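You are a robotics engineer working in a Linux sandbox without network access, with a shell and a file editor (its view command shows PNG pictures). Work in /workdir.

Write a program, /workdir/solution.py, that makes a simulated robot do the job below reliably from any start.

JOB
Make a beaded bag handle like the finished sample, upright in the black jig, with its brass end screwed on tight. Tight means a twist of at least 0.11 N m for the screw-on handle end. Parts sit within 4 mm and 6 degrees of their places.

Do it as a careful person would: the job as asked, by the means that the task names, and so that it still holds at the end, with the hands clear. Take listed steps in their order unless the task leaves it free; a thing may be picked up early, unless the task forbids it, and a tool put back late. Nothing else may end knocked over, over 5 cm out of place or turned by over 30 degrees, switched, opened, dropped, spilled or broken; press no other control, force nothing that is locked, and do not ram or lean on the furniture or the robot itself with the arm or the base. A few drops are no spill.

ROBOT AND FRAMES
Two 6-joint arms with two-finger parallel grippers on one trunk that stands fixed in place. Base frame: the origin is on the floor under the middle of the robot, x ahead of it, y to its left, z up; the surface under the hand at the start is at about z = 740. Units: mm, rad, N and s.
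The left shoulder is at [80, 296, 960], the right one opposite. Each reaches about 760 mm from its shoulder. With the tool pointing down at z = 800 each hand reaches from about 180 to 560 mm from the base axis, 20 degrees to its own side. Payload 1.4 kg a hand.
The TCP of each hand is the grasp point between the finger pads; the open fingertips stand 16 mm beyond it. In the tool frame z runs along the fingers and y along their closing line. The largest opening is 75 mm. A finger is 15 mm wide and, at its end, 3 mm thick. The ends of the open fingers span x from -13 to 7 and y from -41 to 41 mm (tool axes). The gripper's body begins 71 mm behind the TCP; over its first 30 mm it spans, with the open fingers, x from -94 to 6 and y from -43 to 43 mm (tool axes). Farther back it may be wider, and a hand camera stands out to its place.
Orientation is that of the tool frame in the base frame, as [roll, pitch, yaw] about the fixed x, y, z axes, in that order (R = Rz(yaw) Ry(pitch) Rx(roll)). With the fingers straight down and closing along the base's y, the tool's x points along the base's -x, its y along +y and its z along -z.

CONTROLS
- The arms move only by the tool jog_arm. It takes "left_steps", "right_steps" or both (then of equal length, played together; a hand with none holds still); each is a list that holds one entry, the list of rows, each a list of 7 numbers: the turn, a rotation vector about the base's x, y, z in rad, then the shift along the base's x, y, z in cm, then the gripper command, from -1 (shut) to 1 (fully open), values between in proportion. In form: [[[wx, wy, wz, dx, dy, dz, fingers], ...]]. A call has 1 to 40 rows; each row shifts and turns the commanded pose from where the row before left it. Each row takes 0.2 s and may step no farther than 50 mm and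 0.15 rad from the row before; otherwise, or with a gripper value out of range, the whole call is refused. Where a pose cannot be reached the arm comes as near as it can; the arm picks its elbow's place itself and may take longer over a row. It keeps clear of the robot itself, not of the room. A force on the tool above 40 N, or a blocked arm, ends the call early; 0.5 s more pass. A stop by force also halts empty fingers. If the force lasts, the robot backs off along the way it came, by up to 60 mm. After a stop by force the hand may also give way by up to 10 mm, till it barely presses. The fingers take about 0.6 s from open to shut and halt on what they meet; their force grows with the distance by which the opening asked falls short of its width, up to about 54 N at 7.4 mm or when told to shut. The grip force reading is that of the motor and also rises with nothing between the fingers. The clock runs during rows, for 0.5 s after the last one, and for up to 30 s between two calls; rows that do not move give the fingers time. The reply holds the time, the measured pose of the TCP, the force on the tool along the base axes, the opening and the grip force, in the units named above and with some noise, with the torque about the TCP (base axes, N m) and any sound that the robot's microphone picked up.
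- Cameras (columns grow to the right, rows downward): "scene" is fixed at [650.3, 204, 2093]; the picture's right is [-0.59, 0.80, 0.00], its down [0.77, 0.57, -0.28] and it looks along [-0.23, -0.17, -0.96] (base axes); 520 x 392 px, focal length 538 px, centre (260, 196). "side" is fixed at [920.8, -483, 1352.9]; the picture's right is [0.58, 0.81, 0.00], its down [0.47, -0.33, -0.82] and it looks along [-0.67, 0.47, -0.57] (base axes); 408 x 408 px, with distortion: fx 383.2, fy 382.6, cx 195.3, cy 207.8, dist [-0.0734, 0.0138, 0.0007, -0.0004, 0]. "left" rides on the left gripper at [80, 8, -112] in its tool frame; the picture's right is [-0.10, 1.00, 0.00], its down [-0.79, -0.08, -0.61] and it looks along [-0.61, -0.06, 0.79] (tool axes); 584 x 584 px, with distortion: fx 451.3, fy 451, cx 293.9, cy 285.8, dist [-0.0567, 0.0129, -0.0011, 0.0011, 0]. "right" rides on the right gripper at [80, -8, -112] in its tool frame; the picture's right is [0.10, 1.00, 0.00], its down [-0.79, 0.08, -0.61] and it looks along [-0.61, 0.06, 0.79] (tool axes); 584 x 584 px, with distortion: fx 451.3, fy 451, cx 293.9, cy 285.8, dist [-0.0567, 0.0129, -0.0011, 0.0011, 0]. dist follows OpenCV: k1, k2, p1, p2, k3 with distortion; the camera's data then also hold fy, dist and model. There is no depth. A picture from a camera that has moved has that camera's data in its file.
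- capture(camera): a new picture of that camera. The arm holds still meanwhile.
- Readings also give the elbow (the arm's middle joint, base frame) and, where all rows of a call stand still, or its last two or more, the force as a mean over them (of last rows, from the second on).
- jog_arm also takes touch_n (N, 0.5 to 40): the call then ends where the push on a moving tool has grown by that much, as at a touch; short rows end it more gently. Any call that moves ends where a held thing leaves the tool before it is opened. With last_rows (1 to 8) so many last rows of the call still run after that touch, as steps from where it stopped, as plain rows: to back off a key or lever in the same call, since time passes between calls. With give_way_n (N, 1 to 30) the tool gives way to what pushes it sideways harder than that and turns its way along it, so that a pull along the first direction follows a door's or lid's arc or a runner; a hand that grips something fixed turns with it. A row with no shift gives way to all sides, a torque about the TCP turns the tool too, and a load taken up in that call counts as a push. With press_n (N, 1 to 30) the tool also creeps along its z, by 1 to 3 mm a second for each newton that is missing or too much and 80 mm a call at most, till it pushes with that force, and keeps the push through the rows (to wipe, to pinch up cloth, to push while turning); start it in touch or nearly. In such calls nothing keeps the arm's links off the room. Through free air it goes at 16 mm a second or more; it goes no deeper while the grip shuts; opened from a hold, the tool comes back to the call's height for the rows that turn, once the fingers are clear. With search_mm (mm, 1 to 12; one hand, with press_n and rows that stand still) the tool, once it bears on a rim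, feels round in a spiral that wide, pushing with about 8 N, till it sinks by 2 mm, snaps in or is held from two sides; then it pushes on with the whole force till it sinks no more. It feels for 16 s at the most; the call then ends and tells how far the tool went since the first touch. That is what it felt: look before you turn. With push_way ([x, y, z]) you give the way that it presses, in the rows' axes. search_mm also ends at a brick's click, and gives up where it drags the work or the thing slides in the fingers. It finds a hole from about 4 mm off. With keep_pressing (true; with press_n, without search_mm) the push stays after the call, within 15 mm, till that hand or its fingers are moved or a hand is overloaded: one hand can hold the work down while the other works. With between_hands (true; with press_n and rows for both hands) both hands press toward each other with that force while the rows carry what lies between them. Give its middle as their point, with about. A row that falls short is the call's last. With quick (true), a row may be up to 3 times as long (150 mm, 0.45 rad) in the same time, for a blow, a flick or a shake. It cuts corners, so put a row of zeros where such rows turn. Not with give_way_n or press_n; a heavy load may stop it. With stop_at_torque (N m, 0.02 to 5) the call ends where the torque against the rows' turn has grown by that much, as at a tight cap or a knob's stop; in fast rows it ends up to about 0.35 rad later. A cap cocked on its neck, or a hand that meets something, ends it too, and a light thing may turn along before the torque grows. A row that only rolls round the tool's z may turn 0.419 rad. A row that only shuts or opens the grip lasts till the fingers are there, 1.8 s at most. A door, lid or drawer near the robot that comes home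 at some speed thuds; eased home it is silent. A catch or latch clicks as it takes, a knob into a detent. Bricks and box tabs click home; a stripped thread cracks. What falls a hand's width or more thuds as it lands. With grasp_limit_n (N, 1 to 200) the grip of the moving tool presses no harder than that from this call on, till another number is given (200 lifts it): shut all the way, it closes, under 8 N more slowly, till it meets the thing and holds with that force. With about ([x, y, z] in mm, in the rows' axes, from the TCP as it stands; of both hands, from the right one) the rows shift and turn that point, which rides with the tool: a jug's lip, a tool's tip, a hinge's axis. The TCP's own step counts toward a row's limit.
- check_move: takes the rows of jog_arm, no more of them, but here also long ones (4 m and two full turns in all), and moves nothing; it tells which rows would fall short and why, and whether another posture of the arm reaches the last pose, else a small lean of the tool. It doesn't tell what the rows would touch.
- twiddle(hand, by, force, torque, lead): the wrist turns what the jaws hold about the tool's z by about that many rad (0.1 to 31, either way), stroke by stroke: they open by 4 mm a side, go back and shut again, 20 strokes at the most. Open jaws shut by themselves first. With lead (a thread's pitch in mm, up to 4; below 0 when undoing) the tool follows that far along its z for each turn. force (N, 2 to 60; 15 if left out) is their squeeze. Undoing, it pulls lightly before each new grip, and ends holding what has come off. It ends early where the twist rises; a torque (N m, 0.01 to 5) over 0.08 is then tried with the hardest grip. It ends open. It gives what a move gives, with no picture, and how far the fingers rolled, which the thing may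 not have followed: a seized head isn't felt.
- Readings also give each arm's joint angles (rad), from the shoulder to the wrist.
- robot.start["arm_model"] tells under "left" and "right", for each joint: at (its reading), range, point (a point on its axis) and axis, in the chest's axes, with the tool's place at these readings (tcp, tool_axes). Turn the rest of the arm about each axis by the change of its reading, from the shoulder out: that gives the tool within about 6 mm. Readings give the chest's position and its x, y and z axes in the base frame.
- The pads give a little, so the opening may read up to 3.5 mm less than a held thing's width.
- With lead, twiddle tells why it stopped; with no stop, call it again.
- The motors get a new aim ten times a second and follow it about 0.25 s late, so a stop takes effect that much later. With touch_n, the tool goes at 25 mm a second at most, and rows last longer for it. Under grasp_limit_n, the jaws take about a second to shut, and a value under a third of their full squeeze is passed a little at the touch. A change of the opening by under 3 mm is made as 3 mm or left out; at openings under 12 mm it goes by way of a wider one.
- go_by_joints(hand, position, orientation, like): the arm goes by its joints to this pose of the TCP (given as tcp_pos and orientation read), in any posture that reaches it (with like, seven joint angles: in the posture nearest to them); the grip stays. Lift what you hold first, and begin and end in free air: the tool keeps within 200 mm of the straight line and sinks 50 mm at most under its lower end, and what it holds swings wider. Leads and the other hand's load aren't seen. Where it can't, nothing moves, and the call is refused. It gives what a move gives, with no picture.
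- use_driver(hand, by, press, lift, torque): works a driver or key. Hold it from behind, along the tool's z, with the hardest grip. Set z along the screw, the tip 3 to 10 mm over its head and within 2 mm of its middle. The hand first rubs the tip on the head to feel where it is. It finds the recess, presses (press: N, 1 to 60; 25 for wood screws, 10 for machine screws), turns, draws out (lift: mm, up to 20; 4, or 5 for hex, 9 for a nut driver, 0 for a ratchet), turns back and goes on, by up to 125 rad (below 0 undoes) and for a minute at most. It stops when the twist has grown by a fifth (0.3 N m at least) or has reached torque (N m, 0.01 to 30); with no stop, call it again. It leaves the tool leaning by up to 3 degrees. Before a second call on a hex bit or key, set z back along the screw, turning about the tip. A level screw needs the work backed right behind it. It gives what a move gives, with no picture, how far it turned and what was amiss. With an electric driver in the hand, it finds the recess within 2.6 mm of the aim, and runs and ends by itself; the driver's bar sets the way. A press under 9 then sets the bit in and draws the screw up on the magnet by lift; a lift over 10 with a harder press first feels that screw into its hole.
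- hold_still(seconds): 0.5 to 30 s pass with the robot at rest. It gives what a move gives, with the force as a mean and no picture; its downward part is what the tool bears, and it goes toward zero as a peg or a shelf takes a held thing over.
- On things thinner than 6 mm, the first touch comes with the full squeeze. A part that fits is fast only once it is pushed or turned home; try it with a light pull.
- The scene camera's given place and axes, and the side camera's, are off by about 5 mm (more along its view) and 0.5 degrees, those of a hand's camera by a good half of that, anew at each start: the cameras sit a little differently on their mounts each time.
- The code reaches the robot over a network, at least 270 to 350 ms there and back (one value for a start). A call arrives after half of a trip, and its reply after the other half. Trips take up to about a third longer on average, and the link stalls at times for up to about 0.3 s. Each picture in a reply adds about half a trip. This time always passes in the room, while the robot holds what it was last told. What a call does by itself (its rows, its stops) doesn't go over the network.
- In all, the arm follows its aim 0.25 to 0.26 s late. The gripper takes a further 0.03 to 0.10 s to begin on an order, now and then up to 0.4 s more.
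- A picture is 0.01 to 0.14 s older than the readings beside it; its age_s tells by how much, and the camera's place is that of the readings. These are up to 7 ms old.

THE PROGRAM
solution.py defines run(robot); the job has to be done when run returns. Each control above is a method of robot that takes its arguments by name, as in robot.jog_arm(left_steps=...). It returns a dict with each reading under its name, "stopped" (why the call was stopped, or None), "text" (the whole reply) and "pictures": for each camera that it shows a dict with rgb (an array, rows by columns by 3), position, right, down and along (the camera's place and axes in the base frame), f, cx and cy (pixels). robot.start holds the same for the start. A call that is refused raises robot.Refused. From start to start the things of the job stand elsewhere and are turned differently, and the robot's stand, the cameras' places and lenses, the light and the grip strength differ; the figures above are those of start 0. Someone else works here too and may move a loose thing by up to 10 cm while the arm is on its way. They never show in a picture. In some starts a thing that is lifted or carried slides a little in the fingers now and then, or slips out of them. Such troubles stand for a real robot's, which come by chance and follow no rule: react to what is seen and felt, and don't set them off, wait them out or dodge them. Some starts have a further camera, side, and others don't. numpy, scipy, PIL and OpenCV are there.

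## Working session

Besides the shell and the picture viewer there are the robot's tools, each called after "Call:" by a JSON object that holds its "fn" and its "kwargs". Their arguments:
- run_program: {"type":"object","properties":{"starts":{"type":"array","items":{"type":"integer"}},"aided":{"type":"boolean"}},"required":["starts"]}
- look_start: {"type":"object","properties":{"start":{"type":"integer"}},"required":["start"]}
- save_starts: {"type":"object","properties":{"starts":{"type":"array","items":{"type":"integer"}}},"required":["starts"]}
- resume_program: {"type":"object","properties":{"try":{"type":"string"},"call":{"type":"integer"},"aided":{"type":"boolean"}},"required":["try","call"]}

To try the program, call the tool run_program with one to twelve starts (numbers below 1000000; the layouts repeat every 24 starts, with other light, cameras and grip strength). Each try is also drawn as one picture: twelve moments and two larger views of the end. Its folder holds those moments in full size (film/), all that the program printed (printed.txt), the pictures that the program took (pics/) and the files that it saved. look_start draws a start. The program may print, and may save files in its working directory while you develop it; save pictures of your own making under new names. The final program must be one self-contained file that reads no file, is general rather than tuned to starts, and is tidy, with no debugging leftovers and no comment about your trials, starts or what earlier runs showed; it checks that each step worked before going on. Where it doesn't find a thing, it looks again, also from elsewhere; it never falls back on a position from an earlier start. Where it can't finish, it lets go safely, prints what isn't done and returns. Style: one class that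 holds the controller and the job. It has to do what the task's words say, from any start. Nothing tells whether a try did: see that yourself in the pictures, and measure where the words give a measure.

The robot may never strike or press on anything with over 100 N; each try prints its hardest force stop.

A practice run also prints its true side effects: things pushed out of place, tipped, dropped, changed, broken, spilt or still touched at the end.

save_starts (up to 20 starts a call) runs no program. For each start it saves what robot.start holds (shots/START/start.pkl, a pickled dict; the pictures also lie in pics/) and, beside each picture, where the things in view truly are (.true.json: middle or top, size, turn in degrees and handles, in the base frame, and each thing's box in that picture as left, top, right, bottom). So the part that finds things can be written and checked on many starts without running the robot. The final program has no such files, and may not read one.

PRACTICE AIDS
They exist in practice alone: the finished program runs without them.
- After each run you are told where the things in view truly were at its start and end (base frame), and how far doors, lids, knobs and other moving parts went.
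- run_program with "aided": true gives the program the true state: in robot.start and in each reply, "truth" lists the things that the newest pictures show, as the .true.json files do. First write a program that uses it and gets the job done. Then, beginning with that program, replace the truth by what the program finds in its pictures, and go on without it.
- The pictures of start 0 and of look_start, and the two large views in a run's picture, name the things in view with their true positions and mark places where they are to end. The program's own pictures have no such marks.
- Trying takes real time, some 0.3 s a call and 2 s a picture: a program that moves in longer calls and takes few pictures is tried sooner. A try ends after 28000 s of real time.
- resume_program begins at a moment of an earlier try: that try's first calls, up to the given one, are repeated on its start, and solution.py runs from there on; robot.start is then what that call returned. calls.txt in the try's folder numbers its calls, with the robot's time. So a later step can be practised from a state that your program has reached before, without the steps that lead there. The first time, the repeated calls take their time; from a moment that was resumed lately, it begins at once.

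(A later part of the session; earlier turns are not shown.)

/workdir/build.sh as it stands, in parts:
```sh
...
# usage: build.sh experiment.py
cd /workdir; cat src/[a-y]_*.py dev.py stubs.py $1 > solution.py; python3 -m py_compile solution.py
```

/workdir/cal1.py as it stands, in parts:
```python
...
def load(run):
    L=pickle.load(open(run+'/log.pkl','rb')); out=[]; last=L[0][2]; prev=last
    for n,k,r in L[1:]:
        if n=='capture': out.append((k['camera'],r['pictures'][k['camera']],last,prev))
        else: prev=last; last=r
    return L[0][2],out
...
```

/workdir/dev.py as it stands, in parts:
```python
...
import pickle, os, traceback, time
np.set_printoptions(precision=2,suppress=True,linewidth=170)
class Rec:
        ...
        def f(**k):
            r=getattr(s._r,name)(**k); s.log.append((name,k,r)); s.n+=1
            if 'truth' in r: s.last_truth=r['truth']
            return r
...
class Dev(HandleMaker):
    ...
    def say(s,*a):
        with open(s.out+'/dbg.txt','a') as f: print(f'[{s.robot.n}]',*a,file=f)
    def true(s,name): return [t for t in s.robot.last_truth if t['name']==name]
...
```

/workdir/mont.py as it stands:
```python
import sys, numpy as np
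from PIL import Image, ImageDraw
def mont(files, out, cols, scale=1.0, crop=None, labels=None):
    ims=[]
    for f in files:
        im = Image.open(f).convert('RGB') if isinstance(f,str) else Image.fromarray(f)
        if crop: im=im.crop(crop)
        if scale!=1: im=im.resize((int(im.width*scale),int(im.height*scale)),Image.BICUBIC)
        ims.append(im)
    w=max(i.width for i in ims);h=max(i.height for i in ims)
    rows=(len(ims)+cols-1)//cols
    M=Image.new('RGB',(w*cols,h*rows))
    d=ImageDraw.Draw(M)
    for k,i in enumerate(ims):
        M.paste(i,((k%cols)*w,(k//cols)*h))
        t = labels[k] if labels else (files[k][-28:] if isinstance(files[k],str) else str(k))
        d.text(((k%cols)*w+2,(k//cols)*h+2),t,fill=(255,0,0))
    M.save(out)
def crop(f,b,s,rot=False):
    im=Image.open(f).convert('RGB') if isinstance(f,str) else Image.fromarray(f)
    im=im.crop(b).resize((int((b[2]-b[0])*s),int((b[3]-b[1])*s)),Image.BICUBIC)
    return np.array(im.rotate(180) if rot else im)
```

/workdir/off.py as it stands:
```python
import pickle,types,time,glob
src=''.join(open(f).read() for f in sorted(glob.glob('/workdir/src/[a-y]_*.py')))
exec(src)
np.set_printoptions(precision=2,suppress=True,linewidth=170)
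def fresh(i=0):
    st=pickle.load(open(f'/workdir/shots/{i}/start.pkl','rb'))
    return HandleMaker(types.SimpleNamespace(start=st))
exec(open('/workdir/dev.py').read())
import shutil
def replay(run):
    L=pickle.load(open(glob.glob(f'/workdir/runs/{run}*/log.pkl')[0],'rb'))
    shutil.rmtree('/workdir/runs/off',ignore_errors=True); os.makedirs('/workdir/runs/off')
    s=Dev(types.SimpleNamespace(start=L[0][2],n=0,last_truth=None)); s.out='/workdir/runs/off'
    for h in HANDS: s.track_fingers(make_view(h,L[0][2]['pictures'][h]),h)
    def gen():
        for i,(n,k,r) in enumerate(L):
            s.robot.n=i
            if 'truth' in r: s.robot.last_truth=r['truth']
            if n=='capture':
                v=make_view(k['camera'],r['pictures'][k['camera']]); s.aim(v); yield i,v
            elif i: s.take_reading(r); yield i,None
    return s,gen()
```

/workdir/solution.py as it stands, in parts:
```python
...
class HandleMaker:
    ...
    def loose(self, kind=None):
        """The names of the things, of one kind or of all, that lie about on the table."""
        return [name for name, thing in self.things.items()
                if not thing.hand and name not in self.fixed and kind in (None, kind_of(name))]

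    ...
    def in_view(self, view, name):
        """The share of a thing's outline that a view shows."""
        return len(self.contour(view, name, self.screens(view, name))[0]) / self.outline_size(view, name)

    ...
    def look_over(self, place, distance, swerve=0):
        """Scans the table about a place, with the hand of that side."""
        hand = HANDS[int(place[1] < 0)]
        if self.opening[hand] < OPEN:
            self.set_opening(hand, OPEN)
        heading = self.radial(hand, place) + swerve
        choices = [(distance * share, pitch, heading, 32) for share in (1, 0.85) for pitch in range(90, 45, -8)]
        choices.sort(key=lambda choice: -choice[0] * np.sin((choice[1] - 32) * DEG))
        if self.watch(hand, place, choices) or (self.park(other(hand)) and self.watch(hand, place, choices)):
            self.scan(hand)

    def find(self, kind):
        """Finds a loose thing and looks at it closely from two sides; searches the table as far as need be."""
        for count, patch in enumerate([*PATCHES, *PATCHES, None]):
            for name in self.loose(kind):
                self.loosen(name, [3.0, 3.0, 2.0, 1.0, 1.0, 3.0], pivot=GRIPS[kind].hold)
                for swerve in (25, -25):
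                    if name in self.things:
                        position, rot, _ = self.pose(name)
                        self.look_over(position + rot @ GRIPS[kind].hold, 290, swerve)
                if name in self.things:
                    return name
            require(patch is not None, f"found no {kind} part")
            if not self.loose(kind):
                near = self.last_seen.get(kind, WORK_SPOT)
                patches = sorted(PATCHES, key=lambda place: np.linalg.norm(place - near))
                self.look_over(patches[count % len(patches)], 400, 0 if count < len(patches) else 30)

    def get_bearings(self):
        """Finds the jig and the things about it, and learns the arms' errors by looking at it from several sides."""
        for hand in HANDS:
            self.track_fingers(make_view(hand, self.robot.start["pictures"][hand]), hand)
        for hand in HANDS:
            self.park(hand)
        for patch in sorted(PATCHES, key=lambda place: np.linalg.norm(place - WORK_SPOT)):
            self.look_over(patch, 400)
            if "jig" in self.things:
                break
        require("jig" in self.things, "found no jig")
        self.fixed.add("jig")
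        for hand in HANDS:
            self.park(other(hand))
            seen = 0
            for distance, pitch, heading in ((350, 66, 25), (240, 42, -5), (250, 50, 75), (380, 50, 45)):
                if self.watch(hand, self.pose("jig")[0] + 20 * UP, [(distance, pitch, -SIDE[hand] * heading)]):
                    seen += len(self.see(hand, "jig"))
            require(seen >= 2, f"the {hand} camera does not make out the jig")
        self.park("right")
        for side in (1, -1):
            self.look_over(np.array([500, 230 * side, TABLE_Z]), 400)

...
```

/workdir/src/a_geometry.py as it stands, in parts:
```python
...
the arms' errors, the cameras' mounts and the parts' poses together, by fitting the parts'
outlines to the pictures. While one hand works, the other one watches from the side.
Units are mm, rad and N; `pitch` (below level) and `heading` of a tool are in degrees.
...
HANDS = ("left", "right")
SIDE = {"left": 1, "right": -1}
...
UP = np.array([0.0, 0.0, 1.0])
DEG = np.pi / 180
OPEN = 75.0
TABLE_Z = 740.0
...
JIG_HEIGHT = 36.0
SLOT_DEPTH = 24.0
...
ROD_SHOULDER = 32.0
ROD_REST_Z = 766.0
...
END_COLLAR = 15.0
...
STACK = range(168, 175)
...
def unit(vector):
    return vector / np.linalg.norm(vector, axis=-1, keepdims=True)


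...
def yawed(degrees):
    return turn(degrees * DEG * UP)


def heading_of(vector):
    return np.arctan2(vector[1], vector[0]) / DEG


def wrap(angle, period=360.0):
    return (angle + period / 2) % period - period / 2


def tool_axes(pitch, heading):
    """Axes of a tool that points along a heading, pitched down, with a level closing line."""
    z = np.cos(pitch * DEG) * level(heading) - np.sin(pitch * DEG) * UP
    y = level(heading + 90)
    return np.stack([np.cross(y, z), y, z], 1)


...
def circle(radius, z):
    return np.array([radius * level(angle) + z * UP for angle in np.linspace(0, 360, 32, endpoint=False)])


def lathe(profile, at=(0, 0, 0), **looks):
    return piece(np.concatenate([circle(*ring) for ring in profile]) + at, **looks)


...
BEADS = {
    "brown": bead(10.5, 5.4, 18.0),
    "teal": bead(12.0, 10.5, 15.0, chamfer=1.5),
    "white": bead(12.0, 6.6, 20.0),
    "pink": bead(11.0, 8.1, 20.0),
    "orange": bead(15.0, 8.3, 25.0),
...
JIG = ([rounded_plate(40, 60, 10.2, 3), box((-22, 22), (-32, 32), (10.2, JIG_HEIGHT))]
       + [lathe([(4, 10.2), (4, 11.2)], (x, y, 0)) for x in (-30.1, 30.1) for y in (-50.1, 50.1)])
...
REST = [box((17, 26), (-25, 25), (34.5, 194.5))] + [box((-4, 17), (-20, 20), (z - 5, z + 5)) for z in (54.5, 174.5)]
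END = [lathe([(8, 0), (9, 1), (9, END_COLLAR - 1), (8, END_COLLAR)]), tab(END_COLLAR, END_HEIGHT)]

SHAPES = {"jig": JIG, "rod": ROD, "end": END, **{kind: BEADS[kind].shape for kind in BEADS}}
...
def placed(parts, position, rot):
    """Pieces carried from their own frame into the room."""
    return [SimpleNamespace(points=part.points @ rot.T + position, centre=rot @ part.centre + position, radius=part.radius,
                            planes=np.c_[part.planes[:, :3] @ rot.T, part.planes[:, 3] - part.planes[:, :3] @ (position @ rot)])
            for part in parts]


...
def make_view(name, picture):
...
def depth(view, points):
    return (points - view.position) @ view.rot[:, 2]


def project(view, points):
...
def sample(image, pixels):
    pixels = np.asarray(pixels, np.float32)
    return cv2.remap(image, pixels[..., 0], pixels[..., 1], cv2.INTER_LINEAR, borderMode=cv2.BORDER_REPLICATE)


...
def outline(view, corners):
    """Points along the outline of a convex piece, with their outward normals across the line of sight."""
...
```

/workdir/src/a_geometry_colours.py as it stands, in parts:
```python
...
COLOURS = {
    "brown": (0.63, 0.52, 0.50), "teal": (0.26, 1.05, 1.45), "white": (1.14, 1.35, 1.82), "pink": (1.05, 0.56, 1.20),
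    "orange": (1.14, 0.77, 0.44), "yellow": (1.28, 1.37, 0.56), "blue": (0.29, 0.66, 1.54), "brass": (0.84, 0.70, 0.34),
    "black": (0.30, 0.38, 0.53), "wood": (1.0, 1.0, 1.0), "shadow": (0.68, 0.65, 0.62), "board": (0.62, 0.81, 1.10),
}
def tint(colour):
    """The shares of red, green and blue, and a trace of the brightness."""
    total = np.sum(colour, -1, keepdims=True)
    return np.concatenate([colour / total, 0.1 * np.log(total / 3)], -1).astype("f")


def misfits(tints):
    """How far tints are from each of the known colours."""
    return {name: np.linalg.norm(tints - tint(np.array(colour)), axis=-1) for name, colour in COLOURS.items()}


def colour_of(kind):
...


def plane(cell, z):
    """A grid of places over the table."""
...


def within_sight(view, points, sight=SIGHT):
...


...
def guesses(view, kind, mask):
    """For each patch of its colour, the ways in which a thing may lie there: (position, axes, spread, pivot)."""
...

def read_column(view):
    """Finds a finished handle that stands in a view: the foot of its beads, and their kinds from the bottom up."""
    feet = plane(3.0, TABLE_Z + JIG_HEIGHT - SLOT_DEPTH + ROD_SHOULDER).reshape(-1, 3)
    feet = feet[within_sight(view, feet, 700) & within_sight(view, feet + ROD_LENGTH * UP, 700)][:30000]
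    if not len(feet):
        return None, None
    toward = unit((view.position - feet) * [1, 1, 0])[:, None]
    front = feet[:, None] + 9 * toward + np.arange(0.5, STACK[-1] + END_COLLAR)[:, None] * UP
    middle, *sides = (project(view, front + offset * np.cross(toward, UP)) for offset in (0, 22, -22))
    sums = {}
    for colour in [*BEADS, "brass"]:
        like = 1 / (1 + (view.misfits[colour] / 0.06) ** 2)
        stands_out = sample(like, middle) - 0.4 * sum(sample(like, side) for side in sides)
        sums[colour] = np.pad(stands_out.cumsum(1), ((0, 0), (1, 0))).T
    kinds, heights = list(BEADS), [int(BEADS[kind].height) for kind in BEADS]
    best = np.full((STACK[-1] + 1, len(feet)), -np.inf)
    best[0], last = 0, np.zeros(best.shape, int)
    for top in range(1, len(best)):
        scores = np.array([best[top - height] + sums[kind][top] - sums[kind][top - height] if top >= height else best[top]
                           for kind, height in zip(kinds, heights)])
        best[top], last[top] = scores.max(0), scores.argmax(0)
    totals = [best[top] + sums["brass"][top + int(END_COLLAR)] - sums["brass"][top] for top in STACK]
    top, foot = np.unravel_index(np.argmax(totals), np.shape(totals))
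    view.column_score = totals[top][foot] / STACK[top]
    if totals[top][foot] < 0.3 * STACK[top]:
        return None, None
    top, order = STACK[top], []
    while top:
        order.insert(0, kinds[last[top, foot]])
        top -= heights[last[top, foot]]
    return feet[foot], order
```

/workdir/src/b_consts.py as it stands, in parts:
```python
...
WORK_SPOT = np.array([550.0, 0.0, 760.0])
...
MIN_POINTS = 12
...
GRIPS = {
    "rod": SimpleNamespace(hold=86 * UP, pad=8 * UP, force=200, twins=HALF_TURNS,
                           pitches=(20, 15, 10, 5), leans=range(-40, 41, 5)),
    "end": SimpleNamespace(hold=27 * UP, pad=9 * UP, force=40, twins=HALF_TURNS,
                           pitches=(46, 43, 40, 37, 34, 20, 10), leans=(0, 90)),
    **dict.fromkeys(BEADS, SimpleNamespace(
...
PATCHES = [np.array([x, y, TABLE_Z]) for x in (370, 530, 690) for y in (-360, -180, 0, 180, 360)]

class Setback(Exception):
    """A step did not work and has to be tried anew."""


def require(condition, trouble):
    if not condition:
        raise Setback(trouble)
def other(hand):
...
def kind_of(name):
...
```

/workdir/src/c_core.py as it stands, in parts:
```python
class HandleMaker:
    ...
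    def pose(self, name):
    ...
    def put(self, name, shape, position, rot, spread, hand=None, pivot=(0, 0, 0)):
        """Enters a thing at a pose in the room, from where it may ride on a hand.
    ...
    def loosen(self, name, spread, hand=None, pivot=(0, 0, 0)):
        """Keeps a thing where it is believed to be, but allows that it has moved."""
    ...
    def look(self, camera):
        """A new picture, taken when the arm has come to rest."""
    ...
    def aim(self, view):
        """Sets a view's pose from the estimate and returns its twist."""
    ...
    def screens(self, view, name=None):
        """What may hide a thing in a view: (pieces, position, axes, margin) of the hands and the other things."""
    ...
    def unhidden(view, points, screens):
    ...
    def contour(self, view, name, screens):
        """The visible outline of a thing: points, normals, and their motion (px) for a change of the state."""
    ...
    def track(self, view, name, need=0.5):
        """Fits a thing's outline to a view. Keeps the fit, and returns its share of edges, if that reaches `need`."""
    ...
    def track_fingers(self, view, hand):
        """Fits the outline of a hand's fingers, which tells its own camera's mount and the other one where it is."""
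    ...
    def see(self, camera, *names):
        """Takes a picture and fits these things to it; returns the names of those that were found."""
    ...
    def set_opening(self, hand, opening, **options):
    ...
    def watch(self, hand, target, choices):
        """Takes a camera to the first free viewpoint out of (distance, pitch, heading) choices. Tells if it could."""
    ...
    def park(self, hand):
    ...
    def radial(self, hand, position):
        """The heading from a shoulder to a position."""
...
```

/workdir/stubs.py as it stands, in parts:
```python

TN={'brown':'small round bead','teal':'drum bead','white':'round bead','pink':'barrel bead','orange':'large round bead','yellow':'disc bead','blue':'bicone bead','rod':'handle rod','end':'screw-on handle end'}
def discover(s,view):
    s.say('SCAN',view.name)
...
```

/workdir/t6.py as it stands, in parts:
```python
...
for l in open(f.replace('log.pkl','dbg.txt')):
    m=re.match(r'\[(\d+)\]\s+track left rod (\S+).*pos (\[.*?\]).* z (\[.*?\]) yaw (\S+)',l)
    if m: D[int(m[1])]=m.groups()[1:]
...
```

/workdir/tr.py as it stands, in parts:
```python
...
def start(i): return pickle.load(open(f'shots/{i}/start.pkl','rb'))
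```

```bash
cd /workdir && cat > src/d_find.py <<'E'

    # ------------------------------------------------------------ finding things

    def loose(self, kind=None):
        """The names of the things, of one kind or of all, that lie about on the table."""
        return [name for name, thing in self.things.items()
                if not thing.hand and name not in self.fixed and kind in (None, kind_of(name))]

    def forget(self, name):
        self.last_seen[kind_of(name)] = self.pose(name)[0]
        self.fixed.discard(name)
        del self.things[name]

    def in_view(self, view, name):
        """The share of a thing's outline that a view shows."""
        position, rot, _ = self.pose(name)
        whole = sum(len(outline(view, position + part.points @ rot.T)[0]) for part in self.things[name].shape)
        return len(self.contour(view, name, self.screens(view, name))[0]) / max(whole, 1)

    def balance(self, view):
        """Works out a view's colours, with the bare wood of the table as their measure."""
        if view.tints is None:
            places = plane(12, TABLE_Z).reshape(-1, 3)
            light = sample(view.light, project(view, places[None]))[0][self.unhidden(view, places, self.screens(view))]
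            warmth = light[:, 0] / (light[:, 2] + 1e-3)
            if (warmth > 1.5).sum() > 40:
                self.table_light[view.name] = np.median(light[warmth >= np.median(warmth[warmth > 1.5])], 0)
            view.tints = tint((view.light / self.table_light[view.name] + 1e-3) ** (1 / 2.2))

    def recognise(self, view, name, need=0.35):
        """Fits a thing to a view and checks its colour. Returns its share of edges, or 0 where it isn't there."""
        self.balance(view)
        before = self.state, self.cov
        share = self.track(view, name, need)
        position, rot, _ = self.pose(name)
        inside = position + np.concatenate([(part.centre + part.points) / 2 for part in self.things[name].shape[:2]]) @ rot.T
        inside = inside[self.unhidden(view, inside, self.screens(view, name))]
        if len(inside) >= MIN_POINTS:
            found = misfits(np.median(sample(view.tints, project(view, inside[None]))[0], 0))
            if found[colour_of(kind_of(name))] > min(found.values()) + 0.035:
                self.state, self.cov = before
                self.aim(view)
                return 0.0
        return share

    def try_guess(self, view, name, position, rot, spread, pivot):
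        """What the estimate would be with a thing that seems to lie so in a view, and how well that fits."""
        self.put(name, SHAPES[kind_of(name)], position, rot, spread, pivot=pivot)
        twist, seed = self.aim(view), position + rot @ pivot
        carried, ray = twist[:3] + np.cross(twist[3:].T, seed).T, seed - view.position
        link = np.eye(len(self.state))
        link[self.blocks[name, "pose"]][:3] += carried - np.outer(ray / ray[2], carried[2])
        before = self.state, self.cov
        self.cov = link @ self.cov @ link.T
        share = self.in_view(view, name) > 0.5 and self.recognise(view, name, 0.5)
        outcome = SimpleNamespace(share=share, thing=self.things.pop(name), state=self.state, cov=self.cov)
        self.state, self.cov = before
        return outcome

    def discover(self, view):
        """Enters the things that a view shows for the first time, and returns their names."""
        self.balance(view)
        distances = misfits(view.tints)
        nearest, found = np.min(list(distances.values()), 0), set()
        for kind in sorted(SHAPES, key=lambda kind: (kind == "brown", colour_of(kind) == "brass")):
            if kind in self.things:
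                continue
            for choices in guesses(view, kind, distances[colour_of(kind)] < np.minimum(nearest + 0.01, 0.11)):
                names = [f"{kind} bead {number}" for number in range(1, 30)] if kind in BEADS else [kind]
                name = next((name for name in names if name not in self.things), None)
                position, rot, _, pivot = choices[0]
                if name and self.unhidden(view, (position + rot @ pivot)[None], self.screens(view))[0]:
                    best = max((self.try_guess(view, name, *guess) for guess in choices), key=lambda outcome: outcome.share)
                    if best.share:
                        self.things[name], self.state, self.cov = best.thing, best.state, best.cov
                        found.add(name)
                    self.aim(view)
            if kind == "rod" and kind in found:
                self.note_rest()
        return found

    def note_rest(self):
        position, rot, _ = self.pose("rod")
        self.obstacles["rest"] = placed(REST, np.r_[position[:2], ROD_REST_Z], tool_axes(0, heading_of(rot[:, 2])))

    def scan(self, hand):
        """Takes a picture, drops the loose things that have left their places, and returns the names of those in it."""
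        view, seen = self.look(hand), set()
        for name in self.loose():
            if within_sight(view, self.pose(name)[0]) and self.in_view(view, name) > 0.55:
                if self.recognise(view, name):
                    seen.add(name)
                else:
                    self.forget(name)
        return seen | self.discover(view)

    def look_over(self, place, distance, swerve=0):
        """Scans the table about a place, with the hand of that side."""
        hand = HANDS[int(place[1] < 0)]
        if self.opening[hand] < OPEN:
            self.set_opening(hand, OPEN)
        heading = self.radial(hand, place) + swerve
        choices = [(distance * share, pitch, heading, 32) for share in (1, 0.85) for pitch in range(90, 45, -8)]
        choices.sort(key=lambda choice: -choice[0] * np.sin((choice[1] - 32) * DEG))
        if self.watch(hand, place, choices) or (self.park(other(hand)) and self.watch(hand, place, choices)):
            return self.scan(hand)
        return set()

    def confirm(self, name):
        """Looks closely at a loose thing from two sides, and forgets it unless it is there."""
        hold, sightings = GRIPS[kind_of(name)].hold, 0
        self.loosen(name, [3.0, 3.0, 2.0, 1.0, 1.0, 3.0], pivot=hold)
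        for swerve in (25, -25, 0):
            if name in self.things and sightings < 2:
                position, rot, _ = self.pose(name)
                sightings += name in self.look_over(position + rot @ hold, 290, swerve)
        if name in self.things and not sightings:
            self.forget(name)
        return name in self.things

    def find(self, kind):
        """Returns the name of a loose thing of a kind, for which it searches the table as far as need be."""
        near = self.last_seen.get(kind, WORK_SPOT)
        patches = sorted(PATCHES, key=lambda place: np.linalg.norm(place - near))
        for swerve, patch in product((0, 30), patches):
            if not self.loose(kind):
                self.look_over(patch, 400, swerve)
            for name in self.loose(kind):
                if name in self.things and self.confirm(name):
                    return name
        raise Setback(f"found no {kind} part")

    def get_bearings(self):
        """Finds the jig, and learns the arms' errors by looking at it from several sides."""
        for hand in HANDS:
            self.track_fingers(make_view(hand, self.robot.start["pictures"][hand]), hand)
            self.park(hand)
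        for patch in sorted(PATCHES, key=lambda place: np.linalg.norm(place - WORK_SPOT)):
            if "jig" in self.look_over(patch, 400):
                break
        require("jig" in self.things, "found no jig")
        for hand in HANDS:
            self.park(other(hand))
            seen = 0
            for distance, pitch, heading in ((350, 66, 25), (240, 42, -5), (250, 50, 75), (380, 50, 45)):
                if self.watch(hand, self.pose("jig")[0] + 20 * UP, [(distance, pitch, -SIDE[hand] * heading)]):
                    seen += len(self.see(hand, "jig"))
            require(seen >= 2, f"the {hand} camera does not make out the jig")
        self.fixed.add("jig")

    def read_handle(self, place, distances, pitch, swerve):
        """Looks for a finished handle about a place: the foot of its beads and their kinds, or twice None."""
        hand = HANDS[int(place[1] < 0)]
        if not self.watch(hand, place, [(distance, pitch, self.radial(hand, place) + swerve, 30) for distance in distances]):
            return None, None
        view = self.look(hand)
        self.balance(view)
        return read_column(view)

    def read_sample(self):
        """Finds the sample and returns its beads from the bottom up, as two views agree on them."""
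        for place in OUTLOOKS:
            foot, order = self.read_handle(place, (450, 500), 55, 0)
            readings = [order]
            for swerve in (0, 25, -25) if order else ():
                closer, order = self.read_handle(foot + 95 * UP, (340, 380, 420), 40, swerve)
                if order and order in readings:
                    self.obstacles["sample"] = placed(SAMPLE, np.r_[closer[:2], TABLE_Z], np.eye(3))
                    return order
                readings.append(order)
        raise Setback("could not read the sample")
E
python3 - <<'E'
def sub(f,a,b,n=1):
    s=open(f).read(); assert s.count(a)>=1,(f,a); s=s.replace(a,b) if n==0 else s.replace(a,b,n); open(f,'w').write(s)
g,c,k,d,e=['/workdir/src/'+x for x in ('a_geometry.py','b_consts.py','c_core.py','d_find.py','e_job.py')]
sub(g,"END = [lathe","SAMPLE = [lathe([(radius, 0), (radius, height)]) for radius, height in ((60, 11), (40, 44), (18, 258))]\nEND = [lathe")
sub(c,"\n\n\nclass Setback","\n# The places that they turn to in search of the sample.\nOUTLOOKS = [np.array([x, y, 860.0]) for x in (780, 620) for y in (-150, 150, -330, 330)]\n\n\nclass Setback")
sub('/workdir/src/a_geometry_colours.py',"    sums = {}\n","    sums, distances = {}, misfits(view.tints)\n")
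sub('/workdir/src/a_geometry_colours.py',"view.misfits[colour]","distances[colour]")
sub('/workdir/dev.py',"np.set_printoptions(","TN={'brown':'small round bead','teal':'drum bead','white':'round bead','pink':'barrel bead','orange':'large round bead','yellow':'disc bead','blue':'bicone bead','rod':'handle rod','end':'screw-on handle end'}\nnp.set_printoptions(")
E
sed -i 's/ stubs.py//' build.sh
cat > p2.py <<'E'
# offline perception test: p2.py RUN...
import os; os.environ['OMP_NUM_THREADS']='1'; os.environ['OPENBLAS_NUM_THREADS']='1'
exec(open('off.py').read()); cv2.setNumThreads(1)
import sys,re
def one(run):
    s,gen=replay(run,'/workdir/runs/off_'+run); s.draw='-d' in sys.argv
    d=glob.glob(f'runs/{run}*')[0]
    tags={int(re.match(r'\[(\d+)\]',l)[1]):l.split()[1] for l in open(d+'/dbg.txt') if 'SAMPLE' in l or 'SCAN' in l}
    out=[]; T={}
    for i,v in gen:
        if v is None or v.name not in HANDS: continue
        if i>100: break
        for t in s.robot.last_truth: T[t['name'],tuple(np.round(np.array(t['centre'])/8))]=t
        t0=time.time()
        if tags.get(i)=='SAMPLE':
            s.balance(v); f,o=read_column(v); ok=o==['brown','teal','white','pink','orange','pink','white','teal','brown']
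            out.append(f'{i}:S{"ok" if ok else o}{"" if f is None else f[:2].astype(int)}{getattr(v,"column_score",0):.2f}')
            if ok: s.obstacles['sample']=placed(SAMPLE,np.r_[f[:2],TABLE_Z],np.eye(3))
        elif tags.get(i)=='SCAN':
            old=dict(s.things); s.look=lambda h:v
            if '-f' in sys.argv:
                for n in s.loose(): del s.things[n]
                s.obstacles.pop('rest',None); old=dict(s.things)
            seen=s.scan(v.name); o=''
            for n in old:
                if s.things.get(n) is not old[n]: o+=' -'+n.replace(' bead ','')
            hit=[]
            for n in s.things:
                k=kind_of(n); p,R,_=s.pose(n); c=p+{'rod':107,'end':19.5}.get(k,0)*R[:,2]
                if k=='jig':
                    if n not in old: o+=' +jig%s y%.0f'%(p[:2].astype(int),heading_of(R[:,0])); s.fixed.add('jig')
                    continue
                ts=[t for t in T.values() if t['name']==TN[k]]
                t=min(ts,key=lambda t:np.linalg.norm(c-t['centre'])) if ts else None; e=np.linalg.norm(c-t['centre']) if t else 999
                if e<25: hit.append(t)
                if n in seen and old.get(n) is not s.things[n]:
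                    if e>25: o+=' FALSE:%s%s'%(k,c.astype(int))
                    elif k=='end' and abs(wrap(heading_of(R[:,0])-t['yaw']-90,180))>8: o+=' ENDYAW%d'%wrap(heading_of(R[:,0])-t['yaw']-90,180)
                    elif e>6 and i>10: o+=' FAR:%s%d'%(k,e)
            for t in T.values():
                k=next((k for k in TN if TN[k]==t['name']),None)
                if not k or any(t is h for h in hit) or t['centre'][2]>790 or 'jig' not in old: continue
                c=np.array(t['centre'])
                if k=='rod': R=tool_axes(0,t['yaw']-90); p=c-107*R[:,2]; c=p+15*R[:,2]
                elif k=='end': R=yawed(t['yaw']+90); p=c-19.5*UP
                else: R=np.eye(3); p=c
                if not within_sight(v,c,500) or not s.unhidden(v,c[None],s.screens(v))[0]: continue
                s.put('x',SHAPES[k],p,R,[1]*6); iv=s.in_view(v,'x'); del s.things['x']
                if iv>0.75: o+=' MISS:%s(%d)'%(k,np.linalg.norm(c-v.position))
            if o: out.append(f'{i}:{o}')
        elif 'jig' in s.things and i<30: s.track(v,'jig')
    return f'{run} n={len(s.things)} '+' | '.join(out)
from multiprocessing import Pool
runs=[r[5:] for a in sys.argv[1:] if a[0]!='-' for r in sorted(glob.glob(f'runs/{a}*'))]
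with Pool(2) as P:
    for o in P.imap(one,runs): print(o,flush=True)
E
python3 - <<'E'
s=open('/workdir/off.py').read()
s=s.replace("def replay(run):","def replay(run,out='/workdir/runs/off'):").replace("shutil.rmtree('/workdir/runs/off',ignore_errors=True); os.makedirs('/workdir/runs/off')","shutil.rmtree(out,ignore_errors=True); os.makedirs(out)").replace("s.out='/workdir/runs/off'","s.out=out")
open('/workdir/off.py','w').write(s)
E
time python3 p2.py 029_start9 -d 2>&1 | tail -20
```

```text
029_start9 n=17 4: +jig[558   8] y4 | 25: FAR:yellow6 | 29:S['teal', 'white', 'pink', 'orange', 'pink', 'pink', 'teal', 'teal', 'brown'][ 853 -116]0.58 | 31:Sok[ 823 -128]0.52 | 34:S['brown', 'brown', 'brown', 'white', 'white', 'white', 'white', 'white', 'white'][ 748 -173]0.47 | 36:S['teal', 'white', 'yellow', 'pink', 'orange', 'pink', 'pink', 'yellow', 'teal', 'brown'][ 856 -104]0.48 | 38:S['teal', 'teal', 'pink', 'pink', 'orange', 'pink', 'yellow', 'teal', 'teal', 'brown'][ 862 -134]0.50 | 60: FALSE:brown[ 777 -335  760] FALSE:brown[ 778 -231  761] FALSE:brown[ 755 -149  761] | 62: -brown4 FALSE:brown[ 759 -130  762] | 64: FALSE:white[ 782 -106  757] | 70: FALSE:brown[ 434 -340  759] | 72: -brown6 | 74: -brown4 -white3 | 76: -brown3 FALSE:brown[ 771 -311  762] FALSE:brown[ 773 -216  762]
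029_start91 n=17 4: +jig[558   8] y4 | 25: FAR:yellow6 | 29:S['teal', 'white', 'pink', 'orange', 'pink', 'pink', 'teal', 'teal', 'brown'][ 853 -116]0.58 | 31:Sok[ 823 -128]0.52 | 34:S['brown', 'brown', 'brown', 'white', 'white', 'white', 'white', 'white', 'white'][ 748 -173]0.47 | 36:S['teal', 'white', 'yellow', 'pink', 'orange', 'pink', 'pink', 'yellow', 'teal', 'brown'][ 856 -104]0.48 | 38:S['teal', 'teal', 'pink', 'pink', 'orange', 'pink', 'yellow', 'teal', 'teal', 'brown'][ 862 -134]0.50 | 60: FALSE:brown[ 777 -335  760] FALSE:brown[ 778 -231  761] FALSE:brown[ 755 -149  761] | 62: -brown4 FALSE:brown[ 759 -130  762] | 64: FALSE:white[ 782 -106  757] | 70: FALSE:brown[ 434 -340  759] | 72: -brown6 | 74: -brown4 -white3 | 76: -brown3 FALSE:brown[ 771 -311  762] FALSE:brown[ 773 -216  762]
029_start98 n=16 4: +jig[536 -10] y-1 | 25: FAR:teal8 FAR:pink8 FAR:orange7 FAR:blue7 FAR:brown9 | 27: FAR:rod8 | 29:S['teal', 'white', 'pink', 'orange', 'yellow', 'pink', 'blue', 'teal', 'brown', 'yellow'][ 835 -119]0.54 | 31:S['yellow', 'white', 'white', 'white', 'white', 'white', 'white', 'white', 'white'][898 -65]0.47 | 34:S['teal', 'teal', 'pink', 'pink', 'orange', 'pink', 'yellow', 'teal', 'teal', 'brown'][ 847 -128]0.48 | 36:S['teal', 'white', 'pink', 'yellow', 'orange', 'pink', 'pink', 'yellow', 'teal', 'brown'][ 847 -104]0.50 | 38:Sok[ 811 -128]0.51 | 40: -rod MISS:rod(466) | 50: FAR:rod9 | 62: FALSE:white[ 802 -249  762] FALSE:brown[ 746 -126  762] | 70: FALSE:brown[ 488 -260  760] | 74: -brown4
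real	2m58.977s
user	4m9.757s
sys	0m4.321s
```

```bash
cd /workdir && sed -i "s#glob.glob(f'/workdir/runs/{run}\*/log.pkl')\[0\]#sorted(glob.glob(f'/workdir/runs/{run}/log.pkl') or glob.glob(f'/workdir/runs/{run}*/log.pkl'))[0]#" off.py && sed -i "s#d=glob.glob(f'runs/{run}\*')\[0\]#d='runs/'+run#; s#sorted(glob.glob(f'runs/{a}\*'))#sorted(glob.glob(f'runs/{a}'))#" p2.py && cat > p3.py <<'E'
# cache calibrated sample views
import os; os.environ['OMP_NUM_THREADS']='1'; os.environ['OPENBLAS_NUM_THREADS']='1'
exec(open('off.py').read()); cv2.setNumThreads(1)
import re
def one(run):
    s,gen=replay(run,'/workdir/runs/off_'+run); s.draw=False
    tags={int(re.match(r'\[(\d+)\]',l)[1]):l.split()[1] for l in open('runs/'+run+'/dbg.txt') if 'SAMPLE' in l}
    s.put('jig',JIG,[550,0,740.],np.eye(3),[10,10,0.1,0.05,0.05,1.5]); out=[]
    for i,v in gen:
        if v is None: continue
        if i<24: s.track(v,'jig')
        if i in tags: s.balance(v); v.edges=None; v.run=run; v.i=i; v.light=None; out.append(v)
        if i>40: break
    return out
from multiprocessing import Pool
runs=[r[5:] for a in ('029_*','025_*','024_*') for r in sorted(glob.glob(f'runs/{a}'))]
with Pool(2) as P: V=sum(P.map(one,runs),[])
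pickle.dump(V,open('sample_views.pkl','wb')); print(len(V))
E
time python3 p3.py; cat > p4.py <<'E'
exec(open('off.py').read())
from mont import *
V=pickle.load(open('sample_views.pkl','rb'))
col={'brown':(110,30,0),'teal':(0,200,170),'white':(255,255,255),'pink':(255,0,160),'orange':(255,110,0),'yellow':(255,255,0),'blue':(0,0,255),'brass':(0,200,0),'black':(0,0,0),'wood':(200,170,120),'shadow':(120,100,70),'board':(120,130,140)}
ims=[]
for v in V[0:50:7]:
    d=misfits(v.tints); D=np.array(list(d.values())); lab=np.array([col[k] for k in d],np.uint8)[D.argmin(0)]; lab[D.min(0)>0.11]=(60,0,90)
    uv=project(v,np.array([[810,-130,z] for z in (784,955,996.)])); c=uv.mean(0).astype(int); im=v.rgb.copy()
    for u in uv: cv2.circle(im,tuple(int(round(x)) for x in u),2,(255,0,0),-1)
    sl=np.s_[max(0,c[1]-200):c[1]+170,max(0,c[0]-43):c[0]+43]
    ims+=[im[sl][::-1,::-1].copy(),lab[sl][::-1,::-1].copy()]
mont(ims,'v/a.png',16,1.0,labels=['']*16)
E
python3 p4.py
```

```text
66
real	0m26.925s
user	0m40.686s
sys	0m5.700s
```

View /workdir/v/a.png

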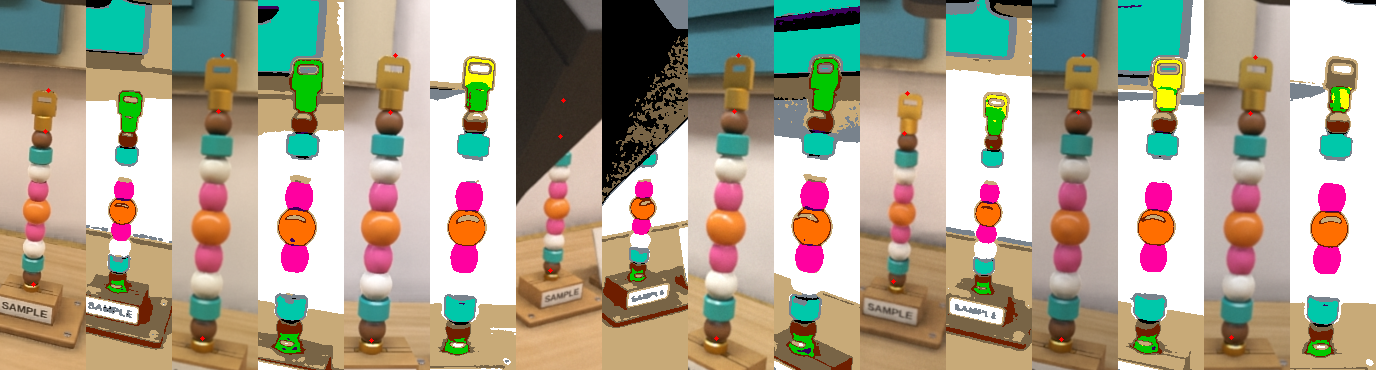

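```bash
cd /workdir && python3 - <<'E'
f='src/a_geometry_colours.py'; s=open(f).read()
a=s.index('def read_column'); 
s=s[:a]+'''def read_column(view):
    """Finds a finished handle that stands in a view: the foot of its beads, and their kinds from the bottom up."""
    feet = plane(2.5, TABLE_Z + JIG_HEIGHT - SLOT_DEPTH + ROD_SHOULDER).reshape(-1, 3)
    feet = feet[within_sight(view, feet, 650) & within_sight(view, feet + STACK[-1] * UP, 650)][-32000:]
    if not len(feet):
        return None, None
    toward = unit((view.position - feet) * [1, 1, 0])[:, None]
    front = feet[:, None] + 9 * toward + np.arange(0.5, STACK[-1] + END_COLLAR)[:, None] * UP
    like = likeness(view.tints)
    middle, left, right = (project(view, front[:, ::6] + offset * np.cross(toward, UP)) for offset in (0, 22, -22))
    contrast = np.max([sample(like[kind], middle) - sample(like[kind], left) - sample(like[kind], right)
                       for kind in BEADS], 0).mean(1)
    feet, front = (values[contrast > 0.7 * contrast.max()] for values in (feet, front))
    sums = {colour: np.pad(sample(like[colour], project(view, front)).T.cumsum(0), ((1, 0), (0, 0))) for colour in like}
    kinds, heights = list(BEADS), [int(BEADS[kind].height) for kind in BEADS]
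    best, last = np.full((STACK[-1] + 1, len(feet)), -np.inf), np.zeros((STACK[-1] + 1, len(feet)), int)
    best[0] = 0
    for top in range(1, len(best)):
        scores = [best[top - height] + sums[kind][top] - sums[kind][top - height] if top >= height else best[top]
                  for kind, height in zip(kinds, heights)]
        best[top], last[top] = np.max(scores, 0), np.argmax(scores, 0)
    totals = [(best[top] + sums["brass"][top + int(END_COLLAR)] - sums["brass"][top]) / (top + END_COLLAR) for top in STACK]
    index, foot = np.unravel_index(np.argmax(totals), np.shape(totals))
    view.column_score = totals[index][foot], contrast.max()
    if totals[index][foot] < 0.5 or contrast.max() < 0.3:
        return None, None
    top, order = STACK[index], []
    while top:
        order.insert(0, kinds[last[top, foot]])
        top -= heights[last[top, foot]]
    return feet[foot], order
'''
s=s.replace('''def misfits(tints):
    """How far tints are from each of the known colours."""
    return {name: np.linalg.norm(tints - tint(np.array(colour)), axis=-1) for name, colour in COLOURS.items()}
''','''def likeness(tints):
    """For each known colour, how much tints are like it: 1 where it is near and the nearest, falling off to 0."""
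    distances = {name: np.linalg.norm(tints - tint(np.array(colour)), axis=-1) for name, colour in COLOURS.items()}
    nearest = np.minimum(np.min(list(distances.values()), 0), 0.1)
    return {name: np.exp(-((distance - nearest) / 0.03) ** 2) for name, distance in distances.items()}
''')
open(f,'w').write(s)
f='src/d_find.py'; s=open(f).read()
s=s.replace('''            found = misfits(np.median(sample(view.tints, project(view, inside[None]))[0], 0))
            if found[colour_of(kind_of(name))] > min(found.values()) + 0.035:
''','''            like = likeness(np.median(sample(view.tints, project(view, inside[None]))[0], 0))
            if like[colour_of(kind_of(name))] < 0.25:
''').replace('''        distances = misfits(view.tints)
        nearest, found = np.min(list(distances.values()), 0), set()
''','''        like, found = likeness(view.tints), set()
''').replace("distances[colour_of(kind)] < np.minimum(nearest + 0.01, 0.11)","like[colour_of(kind)] > 0.9")
open(f,'w').write(s)
E
cat > p5.py <<'E'
exec(open('off.py').read())
V=pickle.load(open('sample_views.pkl','rb')); last=None
for v in V:
    t0=time.time(); f,o=read_column(v); ok=o==['brown','teal','white','pink','orange','pink','white','teal','brown']
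    if v.run!=last: print('\n'+v.run,end=' '); last=v.run
    print('ok' if ok else o and ''.join(k[0] for k in o),'' if f is None else f[:2].astype(int)-[810,-130],'%.2f/%.2f'%v.column_score,end=' | ')
print(time.time()-t0)
E
python3 p5.py
```

```text
029_start11 ok [10  0] 0.88/0.81 | btwpopwbb [15  8] 0.81/0.67 | ok [10 -2] 0.90/0.74 | ok [10  0] 0.89/0.74 | ok [15  8] 0.88/0.77 | 
029_start14 ok [10 -2] 0.87/0.83 | btwpopwbb [7 3] 0.76/0.66 | ok [10 -5] 0.90/0.72 | ok [12  0] 0.90/0.69 | ok [10  5] 0.86/0.73 | 
029_start19 ok [10 -5] 0.88/0.83 | ok [7 3] 0.78/0.69 | ok [12 -5] 0.90/0.72 | ok [15  0] 0.89/0.70 | ok [10  5] 0.87/0.74 | 
029_start23 ok [12 -7] 0.88/0.81 | ok [  5 -10] 0.71/0.67 | ok [12 -7] 0.89/0.74 | ok [15 -5] 0.89/0.72 | ok [12  3] 0.87/0.73 | 
029_start36 ok [ 5 -5] 0.86/0.81 | btwpopwbb [7 3] 0.78/0.67 | ok [ 5 -7] 0.89/0.73 | ok [ 7 -2] 0.89/0.72 | ok [7 3] 0.86/0.74 | 
029_start53 ok [10 -5] 0.87/0.84 | ok [7 0] 0.81/0.77 | ok [12 -5] 0.86/0.72 | ok [10 -2] 0.90/0.71 | ok [7 0] 0.84/0.75 | 
029_start73 ok [ 7 -5] 0.88/0.84 | ok [  0 -10] 0.77/0.70 | ok [2 8] 0.88/0.74 | ok [ 7 -2] 0.89/0.72 | ok [7 3] 0.87/0.75 | 
029_start9 ok [ 2 -7] 0.87/0.86 | btwpopwbb [ 0 -5] 0.74/0.63 | ok [  0 -12] 0.87/0.77 | ok [ 2 -7] 0.89/0.77 | ok [0 0] 0.85/0.74 | 
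029_start91 ok [12 -5] 0.89/0.82 | ok [5 3] 0.80/0.75 | ok [ 7 -5] 0.88/0.77 | ok [12  0] 0.87/0.77 | ok [12  5] 0.84/0.77 | 
029_start98 ok [ 0 -5] 0.88/0.81 | ok [-8 -7] 0.67/0.62 | ok [ 5 -5] 0.89/0.73 | ok [ 2 -2] 0.89/0.77 | ok [0 5] 0.86/0.75 | 
025_start27 ok [  7 -10] 0.88/0.83 | ok [ 10 -10] 0.90/0.68 | 
025_start28 ok [12 -7] 0.87/0.82 | ok [  5 -10] 0.88/0.74 | 
025_start29 ok [ 7 -5] 0.87/0.81 | ok [ 2 -7] 0.90/0.68 | 
025_start30 ok [  7 -10] 0.90/0.80 | ok [  5 -10] 0.91/0.73 | 
025_start43 ok [ 7 -2] 0.86/0.80 | ok [ 7 -5] 0.91/0.70 | 
025_start47 ok [10 -7] 0.89/0.82 | ok [12 -7] 0.89/0.73 | 
024_start25 ok [ 5 -5] 0.87/0.82 | ok [ 2 -7] 0.91/0.73 | 
024_start26 ok [ 0 -5] 0.87/0.81 | ok [-3 -5] 0.91/0.67 | 0.42443227767944336
```

```bash
cd /workdir && python3 - <<'E'
f='src/a_geometry_colours.py'; s=open(f).read()
s=s.replace('''def read_column(view):
    """Finds a finished handle that stands in a view: the foot of its beads, and their kinds from the bottom up."""
    feet = plane(2.5, TABLE_Z + JIG_HEIGHT - SLOT_DEPTH + ROD_SHOULDER).reshape(-1, 3)
    feet = feet[within_sight(view, feet, 650) & within_sight(view, feet + STACK[-1] * UP, 650)][-32000:]
    if not len(feet):
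        return None, None
''','''def read_column(view, feet):
    """Finds a finished handle over one of these places: that place and its beads from the bottom up, or twice None."""
''').replace("    view.column_score = totals[index][foot], contrast.max()\n","").replace("totals[index][foot] < 0.5 or contrast.max() < 0.3","totals[index][foot] < 0.65 or contrast.max() < 0.4")
open(f,'w').write(s)
f='src/d_find.py'; s=open(f).read()
s=s.replace('''        self.balance(view)
        return read_column(view)
''','''        self.balance(view)
        feet = plane(2.5, TABLE_Z + JIG_HEIGHT - SLOT_DEPTH + ROD_SHOULDER).reshape(-1, 3)
        feet = feet[np.linalg.norm((feet - place)[:, :2], axis=1) < radius]
        for height in (0, STACK[-1] / 2, STACK[-1] + END_COLLAR):
            feet = feet[self.unhidden(view, feet + height * UP, self.screens(view)[:2])] if len(feet) else feet
        return read_column(view, feet) if len(feet) else (None, None)
''').replace("def read_handle(self, place, distances, pitch, swerve):","def read_handle(self, place, radius, distances, pitch, swerve):").replace("self.read_handle(place, (450, 500), 55, 0)","self.read_handle(place, 200, (450, 500), 55, 0)").replace("self.read_handle(foot + 95 * UP, (340, 380, 420), 40, swerve)","self.read_handle(foot + 95 * UP, 50, (340, 380, 420), 40, swerve)")
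open(f,'w').write(s)
f='p2.py'; s=open(f).read()
a=s.index("            s.balance(v); f,o=read_column"); b=s.index("        elif tags.get(i)=='SCAN'")
s=s[:a]+"            s.obstacles['sample']=placed(SAMPLE,np.r_[818,-134,TABLE_Z],np.eye(3))\n"+s[b:]
s=s.replace("    out=[]; T={}\n","""    out=[]; T={}; F=[]
    rec=s.recognise
    def spy(view,name,need=0.35):
        r=rec(view,name,need)
        if r:
            k=kind_of(name); p,R,_=s.pose(name); c=p+{'rod':107,'end':19.5}.get(k,0)*R[:,2]
            e=min([np.linalg.norm(c-t['centre']) for t in T.values() if t['name']==TN.get(k)]+[999])
            uv=project(view,c+(15-107)*R[:,2]*(k=='rod')); m=int(30*view.f/depth(view,c)); im=cv2.getRectSubPix(view.rgb,(2*m,2*m),tuple(map(float,uv)))
            ins=p+np.concatenate([(q.centre+q.points)/2 for q in s.things[name].shape[:2]])@R.T
            P,N,_,_=s.contour(view,name,s.screens(view,name))
            tin,tout=[sample(view.tints,project(view,(P+d*N)[None]))[0] for d in (-2.5,2.5)]
            F.append(dict(run=run,i=s.robot.n,k=k,need=need,share=r,e=e,im=cv2.resize(im,(64,64))[::-1,::-1],tint=np.median(sample(view.tints,project(view,ins[None]))[0],0),d=np.linalg.norm(c-view.position),tin=tin,tout=tout,iv=s.in_view(view,name)))
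        return r
    s.recognise=spy
""").replace("    return f'{run} n=","    pickle.dump(F,open(s.out+'/F.pkl','wb'))\n    return f'{run} n=").replace("e>6 and i>10","e>12 and i>10")
open(f,'w').write(s)
E
time python3 p2.py '029_start*' -f 2>&1 | cut -c1-700
```

```text
029_start11 n=8 4: +jig[553   6] y2 FALSE:brown[ 456 -188  758] | 27: FALSE:end[ 397 -351  759] MISS:rod(335) MISS:end(476) | 42: FALSE:brown[ 395 -329  760] MISS:rod(383) | 50: FALSE:end[ 393 -359  759] MISS:rod(315) | 62: FALSE:white[ 821 -232  762] FALSE:brown[ 783 -322  761] | 64: ENDYAW18 | 70: FALSE:end[ 457 -214  759] FALSE:brown[ 477 -222  760] | 72: FALSE:brown[ 453 -212  759] | 74: FALSE:white[ 822 -306  763] FALSE:brown[ 786 -335  760] | 76: FALSE:brown[ 785 -319  761] FALSE:brown[ 788 -213  762] | 82: MISS:white(307) | 84: MISS:pink(286) MISS:brown(309) | 86: MISS:white(254) | 92: MISS:teal(310) MISS:pink(339)
029_start14 n=7 4: +jig[561  15] y5 FALSE:rod[ 397 -195  766] FALSE:end[ 578 -150  759] | 27: FALSE:brown[ 331 -140  759] | 40: MISS:rod(399) | 44: FALSE:brown[ 400 -221  762] FALSE:brown[ 346 -116  761] | 46: FALSE:brown[ 344 -114  762] | 52: FALSE:brown[ 350 -131  759] | 62: FALSE:brown[ 780 -332  762] | 64: FALSE:brown[ 755 -158  759] | 70: ENDYAW-44 FALSE:brown[ 329 -141  760] | 72: ENDYAW18 | 78: MISS:white(263) | 80: MISS:teal(247) MISS:white(249) | 82: FALSE:brown[756 -61 762] | 84: MISS:blue(227) | 86: MISS:white(228) MISS:yellow(230)
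029_start19 n=8 4: +jig[557   7] y3 | 42: FALSE:brown[ 434 -335  759] FALSE:brown[ 359 -246  759] | 44: FALSE:brown[ 375 -208  755] MISS:white(385) | 46: MISS:white(431) | 54: FALSE:brown[ 378 -220  759] | 56: MISS:pink(317) | 64: FALSE:brown[761 -68 762] | 76: FALSE:brown[ 777 -216  761] FALSE:brown[ 746 -174  759] | 88: MISS:white(246) MISS:yellow(262) | 90: MISS:white(352) | 92: MISS:teal(297)
029_start23 n=9 4: +jig[565   9] y3 | 40: FALSE:brown[ 556 -374  761] | 42: FALSE:brown[ 554 -360  759] | 44: MISS:white(420) | 46: MISS:white(460) MISS:white(431) | 48: MISS:white(434) | 60: FALSE:brown[ 779 -342  760] | 62: FALSE:white[ 818 -248  762] FALSE:white[ 806 -342  758] | 66: FAR:pink12 | 70: FALSE:brown[ 624 -275  759] FALSE:brown[ 778 -348  760] FALSE:brown[ 760 -204  762] | 72: FALSE:white[ 817 -338  761] | 74: FALSE:white[ 784 -160  763] FAR:end15 | 76: FALSE:white[ 783 -155  766] FALSE:brown[ 766 -308  762] | 78: FAR:teal12 FAR:orange12 FAR:blue12 MISS:white(300) | 80: FAR:teal12 FAR:white12 | 82: FAR:pink12 FAR:pink12 FAR:blue12 | 84: FAR:pink12 FAR:orange12 FAR:blue12 | 86:
029_start36 n=10 4: +jig[555   5] y1 FALSE:brown[ 419 -187  759] | 40: FALSE:end[ 384 -359  759] | 42: FALSE:brown[ 383 -329  759] MISS:rod(392) | 44: FALSE:brown[ 403 -188  759] | 46: MISS:white(464) | 48: MISS:white(463) | 50: FALSE:brown[ 405 -201  759] FALSE:brown[ 427 -204  760] | 54: FALSE:brown[ 405 -189  759] | 56: MISS:pink(427) | 62: FALSE:white[ 808 -250  761] | 66: MISS:pink(266) | 68: MISS:yellow(274) | 72: FALSE:brown[ 382 -336  760] | 78: MISS:white(279) | 86: MISS:white(240) MISS:yellow(230)
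029_start53 n=8 4: +jig[544  -7] y-2 FALSE:brown[ 460 -234  760] | 44: FALSE:brown[ 442 -121  761] MISS:white(457) | 46: MISS:white(397) | 50: FALSE:end[ 498 -276  759] | 54: FALSE:brown[ 439 -116  758] FALSE:brown[ 470 -232  759] MISS:yellow(308) | 62: FALSE:white[ 812 -250  762] | 64: FALSE:brown[ 749 -162  760] | 76: FALSE:brown[ 772 -265  763] | 78: MISS:white(263) | 82: MISS:yellow(255) | 84: MISS:yellow(267) MISS:blue(250) | 86: MISS:white(249) | 88: MISS:white(276) | 90: MISS:orange(366)
029_start73 n=9 4: +jig[535 -16] y-4 FALSE:end[ 601 -111  759] | 25: MISS:white(330) | 42: FALSE:brown[ 530 -131  759] | 44: MISS:yellow(368) | 50: FALSE:brown[ 523 -130  759] | 52: FALSE:brown[ 523 -126  759] | 58: MISS:white(324) | 60: FALSE:brown[ 748 -166  762] | 62: FALSE:white[ 812 -250  762] FALSE:brown[ 774 -336  760] FALSE:brown[ 797 -168  758] | 64: FALSE:brown[751 -70 759] | 66: MISS:white(270) | 68: MISS:brown(293) | 70: FALSE:brown[ 524 -131  759] FALSE:brown[ 550 -133  759] | 72: FALSE:brown[ 549 -132  760] FALSE:brown[ 512 -246  760] | 76: FALSE:brown[ 809 -166  760] | 78: FALSE:brown[ 745 -145  762] | 80: MISS:white(284) | 82: MISS:white(255) | 84: MISS:white(290) | 86: MISS:
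029_start9 n=7 4: +jig[545  -6] y0 FALSE:brown[ 357 -182  759] | 25: MISS:white(353) | 42: FALSE:orange[ 497 -171  761] ENDYAW-22 | 44: FALSE:brown[ 352 -181  757] | 46: MISS:white(418) | 48: MISS:white(425) | 50: FAR:rod13 FAR:end13 | 52: FAR:rod12 FAR:end12 | 54: FALSE:brown[ 352 -180  759] FALSE:brown[ 399 -286  763] | 56: MISS:white(348) | 58: MISS:white(343) | 62: FALSE:white[ 804 -253  762] FALSE:brown[ 766 -339  761] FALSE:brown[ 747 -136  762] FALSE:brown[ 743 -192  759] | 64: FALSE:white[ 784 -119  763] | 66: MISS:brown(282) | 70: FALSE:orange[ 497 -173  764] | 72: FAR:rod12 | 74: FAR:end13 | 76: FAR:end12 | 78: MISS:white(270) | 80: MISS:teal(249) MISS:white(256) | 82: MISS:yellow(
029_start91 n=8 4: +jig[558   8] y4 | 44: MISS:brown(384) MISS:yellow(368) | 60: FALSE:brown[ 777 -337  761] FALSE:brown[ 756 -150  761] | 62: FALSE:brown[ 778 -331  761] | 66: ENDYAW-10 | 76: FALSE:brown[ 772 -316  763] FALSE:brown[ 776 -218  761] | 90: MISS:teal(367)
029_start98 n=7 4: +jig[536 -10] y-1 | 40: FALSE:brown[ 487 -257  757] FALSE:brown[ 466 -374  756] MISS:rod(466) | 46: MISS:white(441) | 48: FAR:pink12 | 52: FALSE:rod[ 507 -242  765] | 58: MISS:pink(427) MISS:white(373) | 62: FALSE:white[ 804 -254  763] | 64: FALSE:white[ 783 -117  763] FALSE:brown[ 743 -162  760] | 66: MISS:yellow(276) | 76: FALSE:rod[ 507 -237  766] | 78: MISS:white(269) | 80: MISS:teal(249) MISS:white(252) | 82: MISS:white(253) MISS:yellow(240) | 84: MISS:blue(232) | 86: MISS:white(234) | 88: MISS:white(263) | 90: FAR:blue13
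real	7m6.340s
user	13m1.530s
sys	0m2.901s
```

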